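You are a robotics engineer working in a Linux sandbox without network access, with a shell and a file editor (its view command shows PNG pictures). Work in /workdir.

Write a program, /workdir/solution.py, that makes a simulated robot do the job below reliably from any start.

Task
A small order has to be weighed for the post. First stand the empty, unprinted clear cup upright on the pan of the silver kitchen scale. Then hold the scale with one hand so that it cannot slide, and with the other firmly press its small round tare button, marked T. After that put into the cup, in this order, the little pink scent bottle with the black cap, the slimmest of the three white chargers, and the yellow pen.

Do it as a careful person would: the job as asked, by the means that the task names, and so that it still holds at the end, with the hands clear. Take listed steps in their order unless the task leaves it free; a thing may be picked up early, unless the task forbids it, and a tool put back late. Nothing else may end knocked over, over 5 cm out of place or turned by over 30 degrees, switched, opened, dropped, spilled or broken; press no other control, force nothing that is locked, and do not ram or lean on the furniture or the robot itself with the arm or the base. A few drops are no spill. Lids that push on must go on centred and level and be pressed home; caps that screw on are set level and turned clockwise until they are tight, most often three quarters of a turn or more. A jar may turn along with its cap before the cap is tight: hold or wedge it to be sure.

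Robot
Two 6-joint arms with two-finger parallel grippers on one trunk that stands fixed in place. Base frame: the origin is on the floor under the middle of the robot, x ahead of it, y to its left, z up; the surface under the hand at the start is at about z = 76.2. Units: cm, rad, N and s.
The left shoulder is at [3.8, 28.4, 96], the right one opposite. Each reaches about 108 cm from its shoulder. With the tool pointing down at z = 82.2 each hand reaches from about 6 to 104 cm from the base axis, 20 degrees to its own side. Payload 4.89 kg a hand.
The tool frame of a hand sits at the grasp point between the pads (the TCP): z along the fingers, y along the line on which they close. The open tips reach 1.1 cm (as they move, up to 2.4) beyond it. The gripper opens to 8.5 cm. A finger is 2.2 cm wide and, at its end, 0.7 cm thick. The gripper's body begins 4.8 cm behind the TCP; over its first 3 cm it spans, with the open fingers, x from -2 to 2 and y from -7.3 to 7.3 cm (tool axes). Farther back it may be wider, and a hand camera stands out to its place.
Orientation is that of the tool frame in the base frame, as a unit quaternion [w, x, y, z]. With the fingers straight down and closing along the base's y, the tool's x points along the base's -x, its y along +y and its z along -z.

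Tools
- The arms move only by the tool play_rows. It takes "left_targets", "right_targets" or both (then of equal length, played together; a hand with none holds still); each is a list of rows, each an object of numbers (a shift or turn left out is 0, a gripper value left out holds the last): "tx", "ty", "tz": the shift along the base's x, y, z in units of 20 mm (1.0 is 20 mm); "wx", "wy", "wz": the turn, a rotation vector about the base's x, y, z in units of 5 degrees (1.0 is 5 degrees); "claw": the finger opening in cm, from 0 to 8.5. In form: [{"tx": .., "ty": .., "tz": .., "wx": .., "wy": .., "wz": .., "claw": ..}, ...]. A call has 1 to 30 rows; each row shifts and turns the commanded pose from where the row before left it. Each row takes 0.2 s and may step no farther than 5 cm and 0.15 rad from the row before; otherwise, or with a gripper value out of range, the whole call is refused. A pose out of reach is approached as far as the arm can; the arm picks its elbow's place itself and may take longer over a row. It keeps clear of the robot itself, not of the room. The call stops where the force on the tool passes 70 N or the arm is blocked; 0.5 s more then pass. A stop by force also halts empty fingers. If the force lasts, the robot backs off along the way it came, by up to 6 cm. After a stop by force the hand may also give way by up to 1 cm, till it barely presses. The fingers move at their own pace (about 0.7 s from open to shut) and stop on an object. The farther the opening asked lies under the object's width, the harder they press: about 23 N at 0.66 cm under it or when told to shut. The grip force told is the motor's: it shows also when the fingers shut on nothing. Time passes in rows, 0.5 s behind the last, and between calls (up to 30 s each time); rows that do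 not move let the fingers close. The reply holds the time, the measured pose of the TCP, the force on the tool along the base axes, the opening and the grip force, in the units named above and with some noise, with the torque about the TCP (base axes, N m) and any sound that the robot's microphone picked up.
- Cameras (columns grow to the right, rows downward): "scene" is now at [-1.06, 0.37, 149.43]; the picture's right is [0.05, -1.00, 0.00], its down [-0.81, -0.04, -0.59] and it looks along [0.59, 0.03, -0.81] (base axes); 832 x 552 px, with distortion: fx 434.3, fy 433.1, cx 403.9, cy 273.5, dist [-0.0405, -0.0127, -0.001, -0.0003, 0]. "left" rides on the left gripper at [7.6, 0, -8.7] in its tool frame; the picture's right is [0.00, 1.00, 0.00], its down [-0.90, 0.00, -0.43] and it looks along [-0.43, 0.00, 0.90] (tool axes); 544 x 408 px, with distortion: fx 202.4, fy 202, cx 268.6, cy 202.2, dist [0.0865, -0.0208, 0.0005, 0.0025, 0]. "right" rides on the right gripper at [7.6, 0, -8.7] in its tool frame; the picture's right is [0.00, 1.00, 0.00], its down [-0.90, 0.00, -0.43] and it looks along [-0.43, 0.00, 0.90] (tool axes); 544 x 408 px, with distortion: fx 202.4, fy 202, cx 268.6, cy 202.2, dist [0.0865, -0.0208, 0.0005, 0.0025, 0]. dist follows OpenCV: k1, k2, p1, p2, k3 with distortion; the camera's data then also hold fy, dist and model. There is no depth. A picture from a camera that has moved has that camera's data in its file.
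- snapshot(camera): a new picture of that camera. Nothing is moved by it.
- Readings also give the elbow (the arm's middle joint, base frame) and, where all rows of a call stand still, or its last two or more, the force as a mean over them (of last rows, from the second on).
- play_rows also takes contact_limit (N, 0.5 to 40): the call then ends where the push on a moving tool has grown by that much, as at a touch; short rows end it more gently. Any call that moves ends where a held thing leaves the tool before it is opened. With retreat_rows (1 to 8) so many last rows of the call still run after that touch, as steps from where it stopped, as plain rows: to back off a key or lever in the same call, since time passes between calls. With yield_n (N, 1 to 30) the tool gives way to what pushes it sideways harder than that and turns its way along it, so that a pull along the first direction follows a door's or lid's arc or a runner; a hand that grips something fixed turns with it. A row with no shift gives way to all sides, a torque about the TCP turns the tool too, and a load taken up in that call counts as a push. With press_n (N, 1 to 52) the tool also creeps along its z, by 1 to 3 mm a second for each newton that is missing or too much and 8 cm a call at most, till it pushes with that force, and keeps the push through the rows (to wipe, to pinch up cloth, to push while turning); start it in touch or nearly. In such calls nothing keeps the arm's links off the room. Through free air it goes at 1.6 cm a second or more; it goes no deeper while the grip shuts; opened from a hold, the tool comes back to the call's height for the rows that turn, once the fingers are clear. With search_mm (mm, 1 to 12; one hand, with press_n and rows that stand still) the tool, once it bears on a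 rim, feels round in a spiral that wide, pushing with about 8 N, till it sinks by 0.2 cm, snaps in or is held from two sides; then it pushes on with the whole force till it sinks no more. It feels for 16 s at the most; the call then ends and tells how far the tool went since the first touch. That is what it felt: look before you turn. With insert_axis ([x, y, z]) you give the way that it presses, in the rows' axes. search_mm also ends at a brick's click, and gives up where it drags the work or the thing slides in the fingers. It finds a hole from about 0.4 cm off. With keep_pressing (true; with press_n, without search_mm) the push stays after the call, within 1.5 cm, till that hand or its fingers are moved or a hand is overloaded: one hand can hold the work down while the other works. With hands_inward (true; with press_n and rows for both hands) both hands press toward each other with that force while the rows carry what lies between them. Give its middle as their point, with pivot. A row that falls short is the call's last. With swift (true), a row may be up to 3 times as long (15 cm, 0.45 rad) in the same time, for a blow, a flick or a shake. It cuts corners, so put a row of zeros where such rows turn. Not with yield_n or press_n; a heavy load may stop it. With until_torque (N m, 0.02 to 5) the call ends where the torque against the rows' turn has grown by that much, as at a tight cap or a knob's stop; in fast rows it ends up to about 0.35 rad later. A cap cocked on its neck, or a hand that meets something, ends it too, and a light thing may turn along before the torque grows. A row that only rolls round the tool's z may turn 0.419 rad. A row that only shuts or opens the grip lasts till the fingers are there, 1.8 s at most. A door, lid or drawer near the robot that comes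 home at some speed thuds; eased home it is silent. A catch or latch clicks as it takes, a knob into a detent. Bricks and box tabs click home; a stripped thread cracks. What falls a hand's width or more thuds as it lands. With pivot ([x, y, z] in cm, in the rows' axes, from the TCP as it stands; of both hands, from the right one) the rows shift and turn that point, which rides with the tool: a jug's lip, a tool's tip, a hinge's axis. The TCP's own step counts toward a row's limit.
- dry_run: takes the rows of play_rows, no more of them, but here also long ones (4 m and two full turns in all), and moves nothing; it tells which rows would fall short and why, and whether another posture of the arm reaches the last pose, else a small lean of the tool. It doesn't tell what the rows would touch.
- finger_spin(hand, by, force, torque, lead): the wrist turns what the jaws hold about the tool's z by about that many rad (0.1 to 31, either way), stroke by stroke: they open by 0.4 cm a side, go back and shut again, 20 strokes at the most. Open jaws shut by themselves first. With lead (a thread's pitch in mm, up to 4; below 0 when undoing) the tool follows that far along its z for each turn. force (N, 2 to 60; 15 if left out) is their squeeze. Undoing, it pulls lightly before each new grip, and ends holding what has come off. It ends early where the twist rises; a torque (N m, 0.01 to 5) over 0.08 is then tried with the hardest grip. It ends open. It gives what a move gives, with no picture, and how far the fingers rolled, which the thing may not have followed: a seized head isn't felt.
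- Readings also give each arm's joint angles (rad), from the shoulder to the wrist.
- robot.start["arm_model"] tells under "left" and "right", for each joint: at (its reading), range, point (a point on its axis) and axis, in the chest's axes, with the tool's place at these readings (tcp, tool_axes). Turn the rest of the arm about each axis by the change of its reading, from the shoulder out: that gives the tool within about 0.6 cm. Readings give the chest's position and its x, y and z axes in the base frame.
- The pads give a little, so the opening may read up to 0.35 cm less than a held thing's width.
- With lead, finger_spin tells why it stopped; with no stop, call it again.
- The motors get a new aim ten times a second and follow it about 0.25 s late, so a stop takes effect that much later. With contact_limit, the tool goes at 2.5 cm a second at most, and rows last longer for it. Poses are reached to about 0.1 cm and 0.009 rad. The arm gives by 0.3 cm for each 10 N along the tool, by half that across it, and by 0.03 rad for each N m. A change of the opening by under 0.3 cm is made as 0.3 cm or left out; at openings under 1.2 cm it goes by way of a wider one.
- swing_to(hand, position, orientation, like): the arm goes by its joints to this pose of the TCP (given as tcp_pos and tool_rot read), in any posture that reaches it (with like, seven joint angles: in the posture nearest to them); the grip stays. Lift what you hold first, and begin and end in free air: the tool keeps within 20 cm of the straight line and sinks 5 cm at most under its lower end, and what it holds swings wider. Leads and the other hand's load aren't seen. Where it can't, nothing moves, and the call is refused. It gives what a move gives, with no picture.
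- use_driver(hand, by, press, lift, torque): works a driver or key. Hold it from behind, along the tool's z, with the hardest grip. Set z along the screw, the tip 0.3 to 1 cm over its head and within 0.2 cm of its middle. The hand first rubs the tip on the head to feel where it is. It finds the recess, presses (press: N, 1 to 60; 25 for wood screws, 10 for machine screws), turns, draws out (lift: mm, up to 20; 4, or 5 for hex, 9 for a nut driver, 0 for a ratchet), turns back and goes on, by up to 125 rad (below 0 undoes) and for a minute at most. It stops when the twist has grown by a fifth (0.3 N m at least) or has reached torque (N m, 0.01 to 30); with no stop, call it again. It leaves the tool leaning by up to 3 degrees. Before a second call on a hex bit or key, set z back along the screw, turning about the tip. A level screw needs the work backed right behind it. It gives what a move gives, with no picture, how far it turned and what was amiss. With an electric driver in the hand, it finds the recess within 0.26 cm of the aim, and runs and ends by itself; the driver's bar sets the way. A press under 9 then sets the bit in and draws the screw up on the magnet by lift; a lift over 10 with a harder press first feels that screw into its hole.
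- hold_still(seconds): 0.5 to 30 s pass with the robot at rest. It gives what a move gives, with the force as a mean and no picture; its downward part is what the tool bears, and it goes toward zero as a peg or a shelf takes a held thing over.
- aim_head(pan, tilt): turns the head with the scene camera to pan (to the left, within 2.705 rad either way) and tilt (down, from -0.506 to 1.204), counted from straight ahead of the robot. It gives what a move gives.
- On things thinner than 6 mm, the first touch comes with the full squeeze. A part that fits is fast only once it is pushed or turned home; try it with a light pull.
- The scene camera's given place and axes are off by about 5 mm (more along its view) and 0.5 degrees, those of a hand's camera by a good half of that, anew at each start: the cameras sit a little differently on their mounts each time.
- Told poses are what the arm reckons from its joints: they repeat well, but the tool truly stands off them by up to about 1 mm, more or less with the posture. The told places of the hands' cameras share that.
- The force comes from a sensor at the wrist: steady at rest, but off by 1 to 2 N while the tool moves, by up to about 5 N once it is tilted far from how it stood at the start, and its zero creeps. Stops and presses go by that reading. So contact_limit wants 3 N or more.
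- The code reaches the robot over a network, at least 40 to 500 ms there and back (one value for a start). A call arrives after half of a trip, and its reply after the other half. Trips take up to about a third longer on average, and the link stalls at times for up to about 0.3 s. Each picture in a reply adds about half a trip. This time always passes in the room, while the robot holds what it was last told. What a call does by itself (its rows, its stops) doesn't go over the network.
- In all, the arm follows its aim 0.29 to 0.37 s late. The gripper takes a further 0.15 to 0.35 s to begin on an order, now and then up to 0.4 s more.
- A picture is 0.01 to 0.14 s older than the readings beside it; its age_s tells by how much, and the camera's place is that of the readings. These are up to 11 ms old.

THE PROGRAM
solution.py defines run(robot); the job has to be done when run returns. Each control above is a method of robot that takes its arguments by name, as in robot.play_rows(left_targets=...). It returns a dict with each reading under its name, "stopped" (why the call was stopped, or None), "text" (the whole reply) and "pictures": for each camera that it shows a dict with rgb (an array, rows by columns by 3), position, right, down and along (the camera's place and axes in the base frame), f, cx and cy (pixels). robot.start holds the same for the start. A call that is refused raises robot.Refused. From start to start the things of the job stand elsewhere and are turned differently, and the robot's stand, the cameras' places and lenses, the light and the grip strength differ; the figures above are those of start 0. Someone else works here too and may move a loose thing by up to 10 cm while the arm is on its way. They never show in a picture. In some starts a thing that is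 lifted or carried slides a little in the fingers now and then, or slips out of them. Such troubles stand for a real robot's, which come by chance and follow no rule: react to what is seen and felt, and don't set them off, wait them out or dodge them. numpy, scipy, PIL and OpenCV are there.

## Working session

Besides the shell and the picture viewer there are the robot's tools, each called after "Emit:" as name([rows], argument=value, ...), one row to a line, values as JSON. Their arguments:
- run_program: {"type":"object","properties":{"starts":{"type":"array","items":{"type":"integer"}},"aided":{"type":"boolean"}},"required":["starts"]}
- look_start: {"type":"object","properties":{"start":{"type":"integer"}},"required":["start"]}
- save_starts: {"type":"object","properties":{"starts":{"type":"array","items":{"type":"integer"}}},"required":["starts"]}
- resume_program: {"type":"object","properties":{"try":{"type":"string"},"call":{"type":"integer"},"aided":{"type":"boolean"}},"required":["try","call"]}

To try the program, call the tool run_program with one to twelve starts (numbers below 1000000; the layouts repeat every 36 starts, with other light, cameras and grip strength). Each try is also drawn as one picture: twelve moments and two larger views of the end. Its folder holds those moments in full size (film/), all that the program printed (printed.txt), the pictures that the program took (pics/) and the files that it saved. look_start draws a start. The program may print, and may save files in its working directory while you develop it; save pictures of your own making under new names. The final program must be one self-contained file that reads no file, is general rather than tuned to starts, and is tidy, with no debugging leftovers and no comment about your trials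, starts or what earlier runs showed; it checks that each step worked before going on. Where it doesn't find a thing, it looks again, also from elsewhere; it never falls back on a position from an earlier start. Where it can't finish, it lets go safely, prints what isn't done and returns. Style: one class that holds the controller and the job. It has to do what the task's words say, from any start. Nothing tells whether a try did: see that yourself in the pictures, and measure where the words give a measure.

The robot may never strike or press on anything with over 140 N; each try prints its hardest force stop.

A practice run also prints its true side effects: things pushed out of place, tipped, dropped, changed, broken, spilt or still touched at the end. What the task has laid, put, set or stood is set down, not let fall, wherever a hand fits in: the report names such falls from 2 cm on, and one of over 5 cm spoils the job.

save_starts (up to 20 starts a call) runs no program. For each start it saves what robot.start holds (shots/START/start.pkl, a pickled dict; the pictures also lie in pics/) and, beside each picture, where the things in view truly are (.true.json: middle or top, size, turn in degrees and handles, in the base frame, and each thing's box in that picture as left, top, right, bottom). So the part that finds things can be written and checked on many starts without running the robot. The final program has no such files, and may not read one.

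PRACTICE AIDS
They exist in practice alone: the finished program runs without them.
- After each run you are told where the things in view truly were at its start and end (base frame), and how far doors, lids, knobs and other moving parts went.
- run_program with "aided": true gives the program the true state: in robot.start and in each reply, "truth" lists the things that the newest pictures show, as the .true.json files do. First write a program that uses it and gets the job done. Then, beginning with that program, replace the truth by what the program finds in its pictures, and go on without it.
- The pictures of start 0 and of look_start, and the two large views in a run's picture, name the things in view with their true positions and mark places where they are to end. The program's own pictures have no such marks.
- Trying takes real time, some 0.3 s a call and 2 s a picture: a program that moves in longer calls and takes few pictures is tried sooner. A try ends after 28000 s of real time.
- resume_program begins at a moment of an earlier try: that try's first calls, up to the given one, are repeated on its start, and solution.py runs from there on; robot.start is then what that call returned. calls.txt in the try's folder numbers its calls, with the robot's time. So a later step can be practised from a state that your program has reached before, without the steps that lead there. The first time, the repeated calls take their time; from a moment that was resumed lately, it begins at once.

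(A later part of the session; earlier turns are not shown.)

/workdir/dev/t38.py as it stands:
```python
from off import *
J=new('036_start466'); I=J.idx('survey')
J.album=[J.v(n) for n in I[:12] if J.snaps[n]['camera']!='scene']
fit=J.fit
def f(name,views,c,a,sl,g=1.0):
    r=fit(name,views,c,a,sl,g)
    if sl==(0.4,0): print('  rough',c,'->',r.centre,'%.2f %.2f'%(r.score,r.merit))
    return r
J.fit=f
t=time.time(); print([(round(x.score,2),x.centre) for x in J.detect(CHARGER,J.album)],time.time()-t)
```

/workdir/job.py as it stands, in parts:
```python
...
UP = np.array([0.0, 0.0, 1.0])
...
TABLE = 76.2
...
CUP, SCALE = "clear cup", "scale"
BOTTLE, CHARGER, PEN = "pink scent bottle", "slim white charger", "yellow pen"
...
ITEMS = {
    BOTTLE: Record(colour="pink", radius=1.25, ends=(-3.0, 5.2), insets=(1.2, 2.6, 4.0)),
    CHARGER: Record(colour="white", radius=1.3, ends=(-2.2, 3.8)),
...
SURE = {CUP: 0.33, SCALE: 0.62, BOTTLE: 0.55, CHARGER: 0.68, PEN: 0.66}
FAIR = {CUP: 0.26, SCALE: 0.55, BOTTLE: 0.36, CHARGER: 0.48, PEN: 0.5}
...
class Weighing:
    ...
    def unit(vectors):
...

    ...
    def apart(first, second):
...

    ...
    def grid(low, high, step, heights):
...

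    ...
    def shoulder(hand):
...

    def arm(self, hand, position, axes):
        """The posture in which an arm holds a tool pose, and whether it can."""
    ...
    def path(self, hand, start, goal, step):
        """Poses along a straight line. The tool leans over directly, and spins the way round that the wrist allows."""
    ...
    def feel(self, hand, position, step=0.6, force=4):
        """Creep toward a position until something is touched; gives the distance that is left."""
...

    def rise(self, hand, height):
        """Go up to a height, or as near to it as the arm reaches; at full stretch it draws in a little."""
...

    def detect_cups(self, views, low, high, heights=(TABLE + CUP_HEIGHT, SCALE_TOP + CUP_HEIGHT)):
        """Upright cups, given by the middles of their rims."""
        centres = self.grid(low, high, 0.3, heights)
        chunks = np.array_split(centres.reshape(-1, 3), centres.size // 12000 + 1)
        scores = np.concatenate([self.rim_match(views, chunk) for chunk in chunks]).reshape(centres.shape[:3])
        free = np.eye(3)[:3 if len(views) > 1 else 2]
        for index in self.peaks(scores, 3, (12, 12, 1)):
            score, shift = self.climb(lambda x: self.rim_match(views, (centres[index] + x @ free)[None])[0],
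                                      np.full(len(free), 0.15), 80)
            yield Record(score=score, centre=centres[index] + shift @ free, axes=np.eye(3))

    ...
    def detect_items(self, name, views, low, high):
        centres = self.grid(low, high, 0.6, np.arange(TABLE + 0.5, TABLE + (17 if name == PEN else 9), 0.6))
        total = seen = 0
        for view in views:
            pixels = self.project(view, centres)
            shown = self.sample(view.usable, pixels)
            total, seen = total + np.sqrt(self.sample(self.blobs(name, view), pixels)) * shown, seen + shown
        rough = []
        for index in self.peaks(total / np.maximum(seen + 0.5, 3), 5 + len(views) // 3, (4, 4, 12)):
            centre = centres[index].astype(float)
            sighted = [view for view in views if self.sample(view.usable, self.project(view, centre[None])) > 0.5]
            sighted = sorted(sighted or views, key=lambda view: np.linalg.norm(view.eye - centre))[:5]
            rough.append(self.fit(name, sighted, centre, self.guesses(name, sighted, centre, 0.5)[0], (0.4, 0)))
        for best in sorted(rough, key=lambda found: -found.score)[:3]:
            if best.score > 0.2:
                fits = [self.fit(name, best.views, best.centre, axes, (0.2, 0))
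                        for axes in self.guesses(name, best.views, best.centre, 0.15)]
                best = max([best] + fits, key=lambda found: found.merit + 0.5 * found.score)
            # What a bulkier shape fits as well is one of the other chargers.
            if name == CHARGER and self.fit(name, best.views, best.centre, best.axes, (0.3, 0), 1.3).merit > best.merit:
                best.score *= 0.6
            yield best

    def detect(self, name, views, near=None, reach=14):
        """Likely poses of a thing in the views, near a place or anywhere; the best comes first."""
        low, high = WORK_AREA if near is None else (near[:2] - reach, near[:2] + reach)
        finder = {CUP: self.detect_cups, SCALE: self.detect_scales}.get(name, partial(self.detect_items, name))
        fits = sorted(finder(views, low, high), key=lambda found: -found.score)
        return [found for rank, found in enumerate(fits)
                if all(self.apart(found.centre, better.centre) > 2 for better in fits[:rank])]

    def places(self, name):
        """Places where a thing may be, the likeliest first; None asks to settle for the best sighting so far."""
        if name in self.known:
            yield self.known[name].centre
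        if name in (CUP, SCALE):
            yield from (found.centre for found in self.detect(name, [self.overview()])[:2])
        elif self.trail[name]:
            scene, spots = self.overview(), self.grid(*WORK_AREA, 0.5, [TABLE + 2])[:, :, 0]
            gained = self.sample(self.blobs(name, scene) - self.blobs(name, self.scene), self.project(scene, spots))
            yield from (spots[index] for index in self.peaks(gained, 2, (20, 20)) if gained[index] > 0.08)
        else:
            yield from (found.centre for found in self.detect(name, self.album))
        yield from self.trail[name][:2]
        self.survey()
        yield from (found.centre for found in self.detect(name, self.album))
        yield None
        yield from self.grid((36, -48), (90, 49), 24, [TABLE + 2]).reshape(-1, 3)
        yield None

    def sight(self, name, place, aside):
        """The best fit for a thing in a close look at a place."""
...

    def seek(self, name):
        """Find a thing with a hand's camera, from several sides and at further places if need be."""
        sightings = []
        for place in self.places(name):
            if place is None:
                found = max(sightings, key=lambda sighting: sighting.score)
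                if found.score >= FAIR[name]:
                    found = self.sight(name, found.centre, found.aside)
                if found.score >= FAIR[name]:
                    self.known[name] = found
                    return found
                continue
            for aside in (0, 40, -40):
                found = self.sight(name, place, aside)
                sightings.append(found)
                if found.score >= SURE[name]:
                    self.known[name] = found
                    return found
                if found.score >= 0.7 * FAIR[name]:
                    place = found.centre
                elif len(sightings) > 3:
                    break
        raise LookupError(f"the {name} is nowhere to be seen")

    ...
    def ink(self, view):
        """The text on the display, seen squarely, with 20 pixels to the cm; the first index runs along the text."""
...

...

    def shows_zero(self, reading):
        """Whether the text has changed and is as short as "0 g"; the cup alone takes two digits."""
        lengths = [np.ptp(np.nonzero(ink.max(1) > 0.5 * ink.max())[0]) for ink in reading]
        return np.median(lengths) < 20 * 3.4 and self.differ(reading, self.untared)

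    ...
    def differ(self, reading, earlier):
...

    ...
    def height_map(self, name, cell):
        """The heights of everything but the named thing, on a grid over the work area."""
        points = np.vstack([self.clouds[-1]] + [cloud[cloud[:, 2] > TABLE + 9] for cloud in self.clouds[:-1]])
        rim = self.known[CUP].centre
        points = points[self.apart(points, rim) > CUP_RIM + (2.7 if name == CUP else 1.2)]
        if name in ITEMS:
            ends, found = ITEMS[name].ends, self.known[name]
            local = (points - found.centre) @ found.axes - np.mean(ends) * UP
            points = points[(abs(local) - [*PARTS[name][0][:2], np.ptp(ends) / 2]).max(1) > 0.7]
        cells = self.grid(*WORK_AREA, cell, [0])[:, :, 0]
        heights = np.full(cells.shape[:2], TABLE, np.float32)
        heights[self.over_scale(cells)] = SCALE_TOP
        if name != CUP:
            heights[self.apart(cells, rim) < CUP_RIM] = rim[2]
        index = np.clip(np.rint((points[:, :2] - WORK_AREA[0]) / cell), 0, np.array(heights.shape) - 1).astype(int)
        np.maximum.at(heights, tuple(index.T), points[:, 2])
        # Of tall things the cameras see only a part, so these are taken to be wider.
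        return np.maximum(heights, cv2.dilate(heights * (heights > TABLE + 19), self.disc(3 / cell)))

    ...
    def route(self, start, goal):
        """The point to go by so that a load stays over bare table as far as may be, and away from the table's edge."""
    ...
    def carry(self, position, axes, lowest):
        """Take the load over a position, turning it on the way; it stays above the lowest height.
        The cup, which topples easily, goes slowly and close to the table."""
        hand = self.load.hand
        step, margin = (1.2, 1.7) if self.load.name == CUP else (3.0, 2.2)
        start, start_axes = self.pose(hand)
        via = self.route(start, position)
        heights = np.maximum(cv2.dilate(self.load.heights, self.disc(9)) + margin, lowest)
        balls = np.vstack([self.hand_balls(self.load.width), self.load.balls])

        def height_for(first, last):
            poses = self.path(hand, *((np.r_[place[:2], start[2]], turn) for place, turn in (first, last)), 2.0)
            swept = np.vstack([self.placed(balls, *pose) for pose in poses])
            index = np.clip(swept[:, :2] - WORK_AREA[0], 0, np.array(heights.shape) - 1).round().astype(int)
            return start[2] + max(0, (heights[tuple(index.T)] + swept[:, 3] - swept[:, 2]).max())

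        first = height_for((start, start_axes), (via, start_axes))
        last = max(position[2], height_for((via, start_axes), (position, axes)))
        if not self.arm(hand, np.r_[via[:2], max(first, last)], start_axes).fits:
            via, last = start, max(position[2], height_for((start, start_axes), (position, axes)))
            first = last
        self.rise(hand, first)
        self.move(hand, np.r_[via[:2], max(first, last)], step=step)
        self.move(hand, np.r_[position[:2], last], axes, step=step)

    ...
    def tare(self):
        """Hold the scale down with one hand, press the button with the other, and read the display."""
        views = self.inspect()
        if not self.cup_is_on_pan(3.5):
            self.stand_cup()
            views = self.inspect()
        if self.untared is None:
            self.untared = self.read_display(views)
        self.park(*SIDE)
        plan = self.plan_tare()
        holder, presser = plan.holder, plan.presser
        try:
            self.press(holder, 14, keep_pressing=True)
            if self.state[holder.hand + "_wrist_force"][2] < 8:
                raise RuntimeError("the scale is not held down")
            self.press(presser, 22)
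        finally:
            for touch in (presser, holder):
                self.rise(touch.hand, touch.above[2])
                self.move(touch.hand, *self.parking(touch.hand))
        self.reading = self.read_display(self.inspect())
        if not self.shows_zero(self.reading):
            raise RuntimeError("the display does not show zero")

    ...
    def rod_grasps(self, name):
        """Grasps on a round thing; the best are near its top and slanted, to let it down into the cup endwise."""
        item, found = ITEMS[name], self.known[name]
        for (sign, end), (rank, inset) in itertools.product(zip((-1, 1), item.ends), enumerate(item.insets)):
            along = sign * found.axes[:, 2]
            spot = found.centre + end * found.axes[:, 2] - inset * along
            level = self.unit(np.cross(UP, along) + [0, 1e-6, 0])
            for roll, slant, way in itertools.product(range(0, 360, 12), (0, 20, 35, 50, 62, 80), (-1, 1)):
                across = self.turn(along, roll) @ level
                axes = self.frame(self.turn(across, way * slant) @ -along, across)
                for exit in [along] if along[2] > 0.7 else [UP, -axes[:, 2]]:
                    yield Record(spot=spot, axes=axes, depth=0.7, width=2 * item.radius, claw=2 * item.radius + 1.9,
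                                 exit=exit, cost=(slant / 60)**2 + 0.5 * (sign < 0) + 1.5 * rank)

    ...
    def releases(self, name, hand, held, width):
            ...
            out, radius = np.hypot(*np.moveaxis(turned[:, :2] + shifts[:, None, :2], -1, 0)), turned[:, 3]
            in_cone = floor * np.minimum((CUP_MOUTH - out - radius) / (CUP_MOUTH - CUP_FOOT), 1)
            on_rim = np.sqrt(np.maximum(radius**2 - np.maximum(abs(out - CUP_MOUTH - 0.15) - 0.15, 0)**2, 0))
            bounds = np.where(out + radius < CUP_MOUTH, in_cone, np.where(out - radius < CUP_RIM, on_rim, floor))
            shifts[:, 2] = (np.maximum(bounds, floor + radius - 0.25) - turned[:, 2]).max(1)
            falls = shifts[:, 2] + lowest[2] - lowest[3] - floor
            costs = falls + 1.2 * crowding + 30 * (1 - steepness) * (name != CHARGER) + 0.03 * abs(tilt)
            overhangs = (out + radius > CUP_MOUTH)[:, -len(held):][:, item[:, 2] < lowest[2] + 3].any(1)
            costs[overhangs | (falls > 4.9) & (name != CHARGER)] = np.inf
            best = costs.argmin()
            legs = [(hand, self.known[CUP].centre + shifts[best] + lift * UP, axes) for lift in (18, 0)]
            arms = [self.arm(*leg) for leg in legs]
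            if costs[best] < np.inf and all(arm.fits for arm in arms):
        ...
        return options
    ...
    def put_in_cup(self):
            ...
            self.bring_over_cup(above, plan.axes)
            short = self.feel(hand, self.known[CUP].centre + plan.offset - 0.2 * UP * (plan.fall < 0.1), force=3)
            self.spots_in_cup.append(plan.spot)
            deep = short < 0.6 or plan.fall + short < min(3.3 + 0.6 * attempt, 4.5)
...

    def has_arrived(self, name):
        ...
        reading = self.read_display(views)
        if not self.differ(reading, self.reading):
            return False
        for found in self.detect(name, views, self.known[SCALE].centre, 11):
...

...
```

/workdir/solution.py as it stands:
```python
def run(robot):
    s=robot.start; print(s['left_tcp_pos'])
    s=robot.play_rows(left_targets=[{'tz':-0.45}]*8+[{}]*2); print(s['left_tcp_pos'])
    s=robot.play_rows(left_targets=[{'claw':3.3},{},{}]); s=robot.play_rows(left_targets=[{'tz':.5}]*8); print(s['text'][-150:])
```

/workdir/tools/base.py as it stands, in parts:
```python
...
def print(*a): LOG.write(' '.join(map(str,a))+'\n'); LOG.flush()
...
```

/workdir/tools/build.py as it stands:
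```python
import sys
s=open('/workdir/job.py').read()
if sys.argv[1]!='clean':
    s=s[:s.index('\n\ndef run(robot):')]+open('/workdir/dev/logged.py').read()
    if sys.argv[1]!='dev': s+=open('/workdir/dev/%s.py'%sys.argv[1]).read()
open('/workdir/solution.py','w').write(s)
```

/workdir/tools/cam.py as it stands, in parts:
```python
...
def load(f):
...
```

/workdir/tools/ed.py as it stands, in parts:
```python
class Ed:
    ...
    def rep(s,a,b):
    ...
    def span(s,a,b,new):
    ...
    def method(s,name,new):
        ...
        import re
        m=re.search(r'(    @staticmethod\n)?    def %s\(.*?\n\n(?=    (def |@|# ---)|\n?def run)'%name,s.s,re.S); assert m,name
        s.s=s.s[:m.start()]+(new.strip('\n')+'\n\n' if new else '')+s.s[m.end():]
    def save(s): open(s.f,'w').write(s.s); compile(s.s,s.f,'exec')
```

```bash
cd /workdir && export OMP_NUM_THREADS=1 OPENBLAS_NUM_THREADS=1 && python - <<'E'
import sys; sys.path.insert(0,'tools')
from ed import Ed
e=Ed()
# 1 gentle pen
e.rep("""            short = self.feel(hand, self.known[CUP].centre + plan.offset - 0.2 * UP * (plan.fall < 0.1), force=3)
""","""            # The pen goes down among the other items, where a brisk touch would lever the bottle's cap off.
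            short = self.feel(hand, self.known[CUP].centre + plan.offset - 0.2 * UP * (plan.fall < 0.1),
                              step=0.12 if load.name == PEN else 0.6, force=3)
""")
# 2 bottle
e.rep("insets=(1.2, 2.6, 4.0)","insets=(1.2, 2.8, 4.0)")
e.rep("""            along = sign * found.axes[:, 2]
            spot =""","""            along = sign * found.axes[:, 2]
            # Only an upright bottle may hang from its cap alone.
            if name == BOTTLE and (sign, rank) == (1, 0) and along[2] < 0.9:
                continue
            spot =""")
e.rep("0.5 * (sign < 0) + 1.5 * rank","2 * (sign < 0) + 1.5 * rank")
e.rep("(falls > 4.9) & (name != CHARGER)","(falls > 7.5) & (name != CHARGER)")
# 3 two digits
e.method('shows_zero','''
    @staticmethod
    def is_one_digit(reading):
        """Whether the text is as short as "0 g"; the cup or any part of the order takes two digits."""
        return np.median([np.ptp(np.nonzero(ink.max(1) > 0.5 * ink.max())[0]) for ink in reading]) < 20 * 3.4
''')
e.rep("        if not self.shows_zero(self.reading):","        if not (self.is_one_digit(self.reading) and self.differ(self.reading, self.untared)):")
e.rep("        if not self.differ(reading, self.reading):\n            return False","        if self.is_one_digit(reading) or not self.differ(reading, self.reading):\n            return False")
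# 4 carry
e.rep("""        via = self.route(start, position)
        heights =""","""        heights =""")
e.span("        first = height_for((start, start_axes), (via, start_axes))\n","        self.rise(hand, first)",
"""        inward = self.unit((self.shoulder(hand) - start) * [1, 1, 0])
        for via in [self.route(start, position)] + [start + pull * inward for pull in range(0, 16, 3)]:
            first = height_for((start, start_axes), (via, start_axes))
            last = max(position[2], height_for((via, start_axes), (position, axes)))
            if self.arm(hand, np.r_[via[:2], max(first, last)], start_axes).fits:
                break
""")
# 5 places
e.rep("""None asks to settle for the best sighting so far.\"\"\"""","""in between, scores to settle for if one was seen.\"\"\"""")
e.rep("""        yield None
        yield from self.grid((36, -48), (90, 49), 24, [TABLE + 2]).reshape(-1, 3)
        yield None
""","""        yield (SURE[name] + FAIR[name]) / 2
        yield from self.grid((36, -48), (90, 49), 24, [TABLE + 2]).reshape(-1, 3)
        yield FAIR[name]
""")
e.rep("""            if place is None:
                found = max(sightings, key=lambda sighting: sighting.score)
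                if found.score >= FAIR[name]:
                    found = self.sight(name, found.centre, found.aside)
                if found.score >= FAIR[name]:
                    self.known[name] = found
                    return found
                continue
""","""            if np.isscalar(place):
                best = max(sightings, key=lambda sighting: sighting.score)
                found = self.sight(name, best.centre, best.aside) if best.score >= place else None
                if found and found.score >= FAIR[name]:
                    self.known[name] = found
                    return found
                continue
""")
# 6 dedupe
e.rep("""        for best in sorted(rough, key=lambda found: -found.score)[:3]:""","""        for best in self.distinct(rough, 3)[:3 + len(views) // 6]:""")
e.rep("""        fits = sorted(finder(views, low, high), key=lambda found: -found.score)
        return [found for rank, found in enumerate(fits)
                if all(self.apart(found.centre, better.centre) > 2 for better in fits[:rank])]
""","""        return self.distinct(finder(views, low, high), 2)
""")
e.rep("""    def detect_cups(self""","""    def distinct(self, fits, gap):
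        \"\"\"The fits that have no better one within a gap; the best comes first.\"\"\"
        fits = sorted(fits, key=lambda found: -found.score)
        return [found for rank, found in enumerate(fits)
                if all(self.apart(found.centre, better.centre) > gap for better in fits[:rank])]

    def detect_cups(self""")
e.save()
E
cd dev && python t38.py; cd ..; grep -h DISPLAY runs/02[0-6]_*/log.txt | python -c "
import sys,re,numpy as np
W=[]
for l in sys.stdin:
    m=re.search(r'width \[?([\d. ]+)\]?',l)
    if m: W.append(np.median([float(x) for x in m.group(1).split()]))
print(len(W),np.sort(np.round(W,2)).tolist())
"
```

```text
  rough [92.6 65.2 83.3] -> [92.74 65.27 83.17] 0.71 0.76
  rough [91.4 62.2 84.5] -> [92.15 63.96 83.68] 0.60 0.77
  rough [94.4 68.8 81.5] -> [93.89 67.92 81.72] 0.66 0.75
  rough [60.2 29.2 80.9] -> [60.42 29.1  79.93] 0.71 0.76
  rough [96.2 71.8 79.1] -> [92.75 65.9  83.02] 0.73 0.80
  rough [97.4 74.8 77.3] -> [97.65 74.55 77.6 ] 0.20 0.54
  rough [82.4 59.8 80.9] -> [83.15 60.67 81.22] 0.34 0.54
  rough [59.  19.6 81.5] -> [59.1  19.9  81.43] 0.30 0.56
  rough [98.6 35.8 84.5] -> [99.38 36.24 83.77] 0.43 0.61
[(np.float64(0.73), array([92.75, 65.9 , 83.02])), (np.float64(0.71), array([60.43, 29.09, 79.92])), (np.float64(0.45), array([83.74, 61.58, 80.1 ])), (np.float64(0.43), array([99.38, 36.24, 83.77])), (np.float64(0.18), array([59.12, 19.9 , 81.44]))] 10.370335340499878
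243 [2.7, 2.75, 2.75, 2.75, 2.75, 2.75, 2.78, 2.78, 2.8, 2.8, 2.8, 2.8, 2.8, 2.8, 2.8, 2.8, 2.8, 2.8, 2.8, 2.8, 2.8, 2.8, 2.8, 2.8, 2.8, 2.8, 2.8, 2.8, 2.8, 2.85, 2.85, 2.85, 2.85, 2.85, 2.85, 2.85, 2.85, 2.85, 2.85, 2.85, 2.85, 2.85, 2.85, 2.85, 2.85, 2.85, 2.85, 2.85, 2.85, 2.85, 2.85, 2.85, 2.85, 2.85, 2.85, 2.85, 2.85, 2.85, 2.85, 2.85, 2.85, 2.85, 2.85, 2.85, 2.85, 2.85, 2.85, 2.85, 2.85, 2.85, 2.85, 2.85, 2.9, 2.9, 2.9, 2.9, 2.9, 2.9, 2.9, 3.35, 3.4, 3.6, 3.7, 3.7, 3.7, 3.7, 3.7, 3.7, 3.7, 3.7, 3.7, 3.7, 3.75, 3.75, 3.75, 3.75, 3.75, 3.75, 3.75, 3.75, 3.75, 3.75, 3.75, 3.75, 3.78, 3.78, 3.8, 3.8, 3.8, 3.8, 3.8, 3.8, 3.8, 3.8, 3.8, 3.8, 3.8, 3.8, 3.8, 3.8, 3.8, 3.8, 3.8, 3.8, 3.8, 3.8, 3.8, 3.8, 3.8, 3.8, 3.8, 3.8, 3.8, 3.8, 3.8, 3.8, 3.82, 3.85, 3.85, 3.85, 3.85, 3.85, 3.85, 3.85, 3.85, 3.85, 3.85, 3.85, 3.85, 3.85, 3.85, 3.85, 3.85, 3.85, 3.85, 3.85, 3.85, 3.85, 3.85, 3.85, 3.85, 3.9, 3.9, 3.9, 3.9, 3.9, 3.9, 3.9, 3.9, 3.9, 3.9, 3.9, 3.9, 3.9, 3.9, 3.9, 3.9, 3.9, 3.9, 3.9, 3.9, 3.9, 3.9, 3.9, 3.9, 3.9, 3.9, 3.9, 3.95, 3.95, 3.95, 3.95, 3.95, 3.95, 3.95, 3.95, 3.95, 3.95, 3.95, 3.95, 3.95, 3.95, 3.95, 3.95, 3.95, 3.95, 3.95, 3.95, 3.95, 3.95, 3.95, 3.95, 4.0, 4.0, 4.0, 4.0, 4.0, 4.0, 4.0, 4.0, 4.0, 4.0, 4.0, 4.0, 4.0, 4.0, 4.0, 4.0, 4.0, 4.0, 4.0, 4.0, 4.0, 4.0, 4.0, 4.0, 4.0, 4.0, 4.0, 4.05, 4.05, 4.05, 4.05]
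```

```bash
cd /workdir && for f in runs/02[0-6]_*/log.txt runs/036_*/log.txt; do python - $f <<'E'
import sys,re,numpy as np
step=''
for l in open(sys.argv[1]):
    if l.startswith('STEP'): step=l.strip()
    if l.startswith('DISPLAY'):
        m=re.search(r'width \[?([\d. ]+)\]?',l)
        if not m: continue
        w=[float(x) for x in m.group(1).split()]
        if any(3.0<x<3.65 for x in w) or ('put' in step and min(w)<3.0): print(sys.argv[1][5:-8],step[5:30],l.strip())
E
done
```

```text
020_start1076 put the pink scent bottle DISPLAY max 0.35 width 2.85 diff False
021_start1098 put the yellow pen into t DISPLAY max 0.37 width 3.4 diff True
021_start1133 put the pink scent bottle DISPLAY max 0.4 width 3.6 diff True
021_start1133 put the slim white charge DISPLAY max 0.43 width 3.35 diff True
022_start1118 put the pink scent bottle DISPLAY max 0.5 width 2.8 diff False
022_start1118 put the pink scent bottle DISPLAY max 0.51 width 2.85 diff False
022_start1118 put the pink scent bottle DISPLAY max 0.48 width 2.85 diff False
022_start1118 put the pink scent bottle DISPLAY max 0.49 width 2.85 diff False
022_start1118 put the pink scent bottle DISPLAY max 0.49 width 2.8 diff False
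022_start1119 put the pink scent bottle DISPLAY max 0.58 width 2.85 diff False
022_start1119 put the pink scent bottle DISPLAY max 0.52 width 2.85 diff False
022_start1119 put the pink scent bottle DISPLAY max 0.53 width 2.85 diff False
022_start1119 put the pink scent bottle DISPLAY max 0.52 width 2.85 diff False
022_start1119 put the pink scent bottle DISPLAY max 0.54 width 2.85 diff False
022_start1121 put the pink scent bottle DISPLAY max 0.5 width 2.9 diff False
022_start1123 put the pink scent bottle DISPLAY max 0.55 width 2.75 diff False
022_start1123 put the pink scent bottle DISPLAY max 0.52 width 2.8 diff False
022_start1123 put the pink scent bottle DISPLAY max 0.49 width 2.8 diff False
022_start1123 put the pink scent bottle DISPLAY max 0.52 width 2.8 diff False
022_start1123 put the pink scent bottle DISPLAY max 0.5 width 2.85 diff False
024_start1124 put the pink scent bottle DISPLAY max 0.36 width 2.85 diff False
024_start1124 put the pink scent bottle DISPLAY max 0.33 width 2.9 diff False
024_start1124 put the pink scent bottle DISPLAY max 0.39 width 2.75 diff False
024_start1124 put the pink scent bottle DISPLAY max 0.33 width 2.9 diff False
024_start1126 put the pink scent bottle DISPLAY max 0.48 width 2.8 diff False
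024_start1126 put the pink scent bottle DISPLAY max 0.43 width 2.85 diff False
024_start1126 put the pink scent bottle DISPLAY max 0.47 width 2.8 diff False
024_start1126 put the pink scent bottle DISPLAY max 0.43 width 2.85 diff False
024_start1126 put the pink scent bottle DISPLAY max 0.41 width 2.85 diff False
024_start1127 put the pink scent bottle DISPLAY max 0.39 width 2.8 diff True
024_start1128 put the pink scent bottle DISPLAY max 0.28 width 2.8 diff False
024_start1129 put the pink scent bottle DISPLAY max 0.43 width 2.85 diff False
024_start1130 put the pink scent bottle DISPLAY max 0.28 width 2.85 diff False
024_start1130 put the pink scent bottle DISPLAY max 0.33 width 2.8 diff False
024_start1130 put the pink scent bottle DISPLAY max 0.3 width 2.85 diff False
024_start1130 put the pink scent bottle DISPLAY max 0.3 width 2.9 diff False
024_start1130 put the pink scent bottle DISPLAY max 0.32 width 2.85 diff False
025_start1134 put the yellow pen into t DISPLAY 3 max 0.27 width [2.8 3.8 3.75] diff 0.14
025_start1137 put the yellow pen into t DISPLAY 5 max 0.39 width [4.55 0.2 3.85 3.65 3.8] diff 0.43
025_start1205 put the yellow pen into t DISPLAY 3 max 0.48 width [3.7 2.85 3.9] diff 0.17
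```

```bash
cd /workdir && export OMP_NUM_THREADS=1 OPENBLAS_NUM_THREADS=1 && python - <<'E'
import sys; sys.path.insert(0,'tools')
from ed import Ed
e=Ed()
e.method('is_one_digit','''
    @staticmethod
    def text_lengths(reading):
        return [np.ptp(np.nonzero(ink.max(1) > 0.5 * ink.max())[0]) / 20 for ink in reading]
''')
e.rep("        if not (self.is_one_digit(self.reading) and self.differ(self.reading, self.untared)):","        if np.median(self.text_lengths(self.reading)) > ONE_DIGIT or not self.differ(self.reading, self.untared):")
e.rep("        if self.is_one_digit(reading) or not self.differ(reading, self.reading):\n            return False",
"""        too_light = name == BOTTLE and max(self.text_lengths(reading)) < ONE_DIGIT
        if too_light or not self.differ(reading, self.reading):
            return False""")
e.rep("""(-6.3, -8.7, 0)
""","""(-6.3, -8.7, 0)
ONE_DIGIT = 3.25  # a text like "0 g" is shorter than this; the cup's weight and the bottle's take two digits
""")
e.save()
E
awk 'length>120' job.py; python tools/build.py dev
```

```text
(no output)
```

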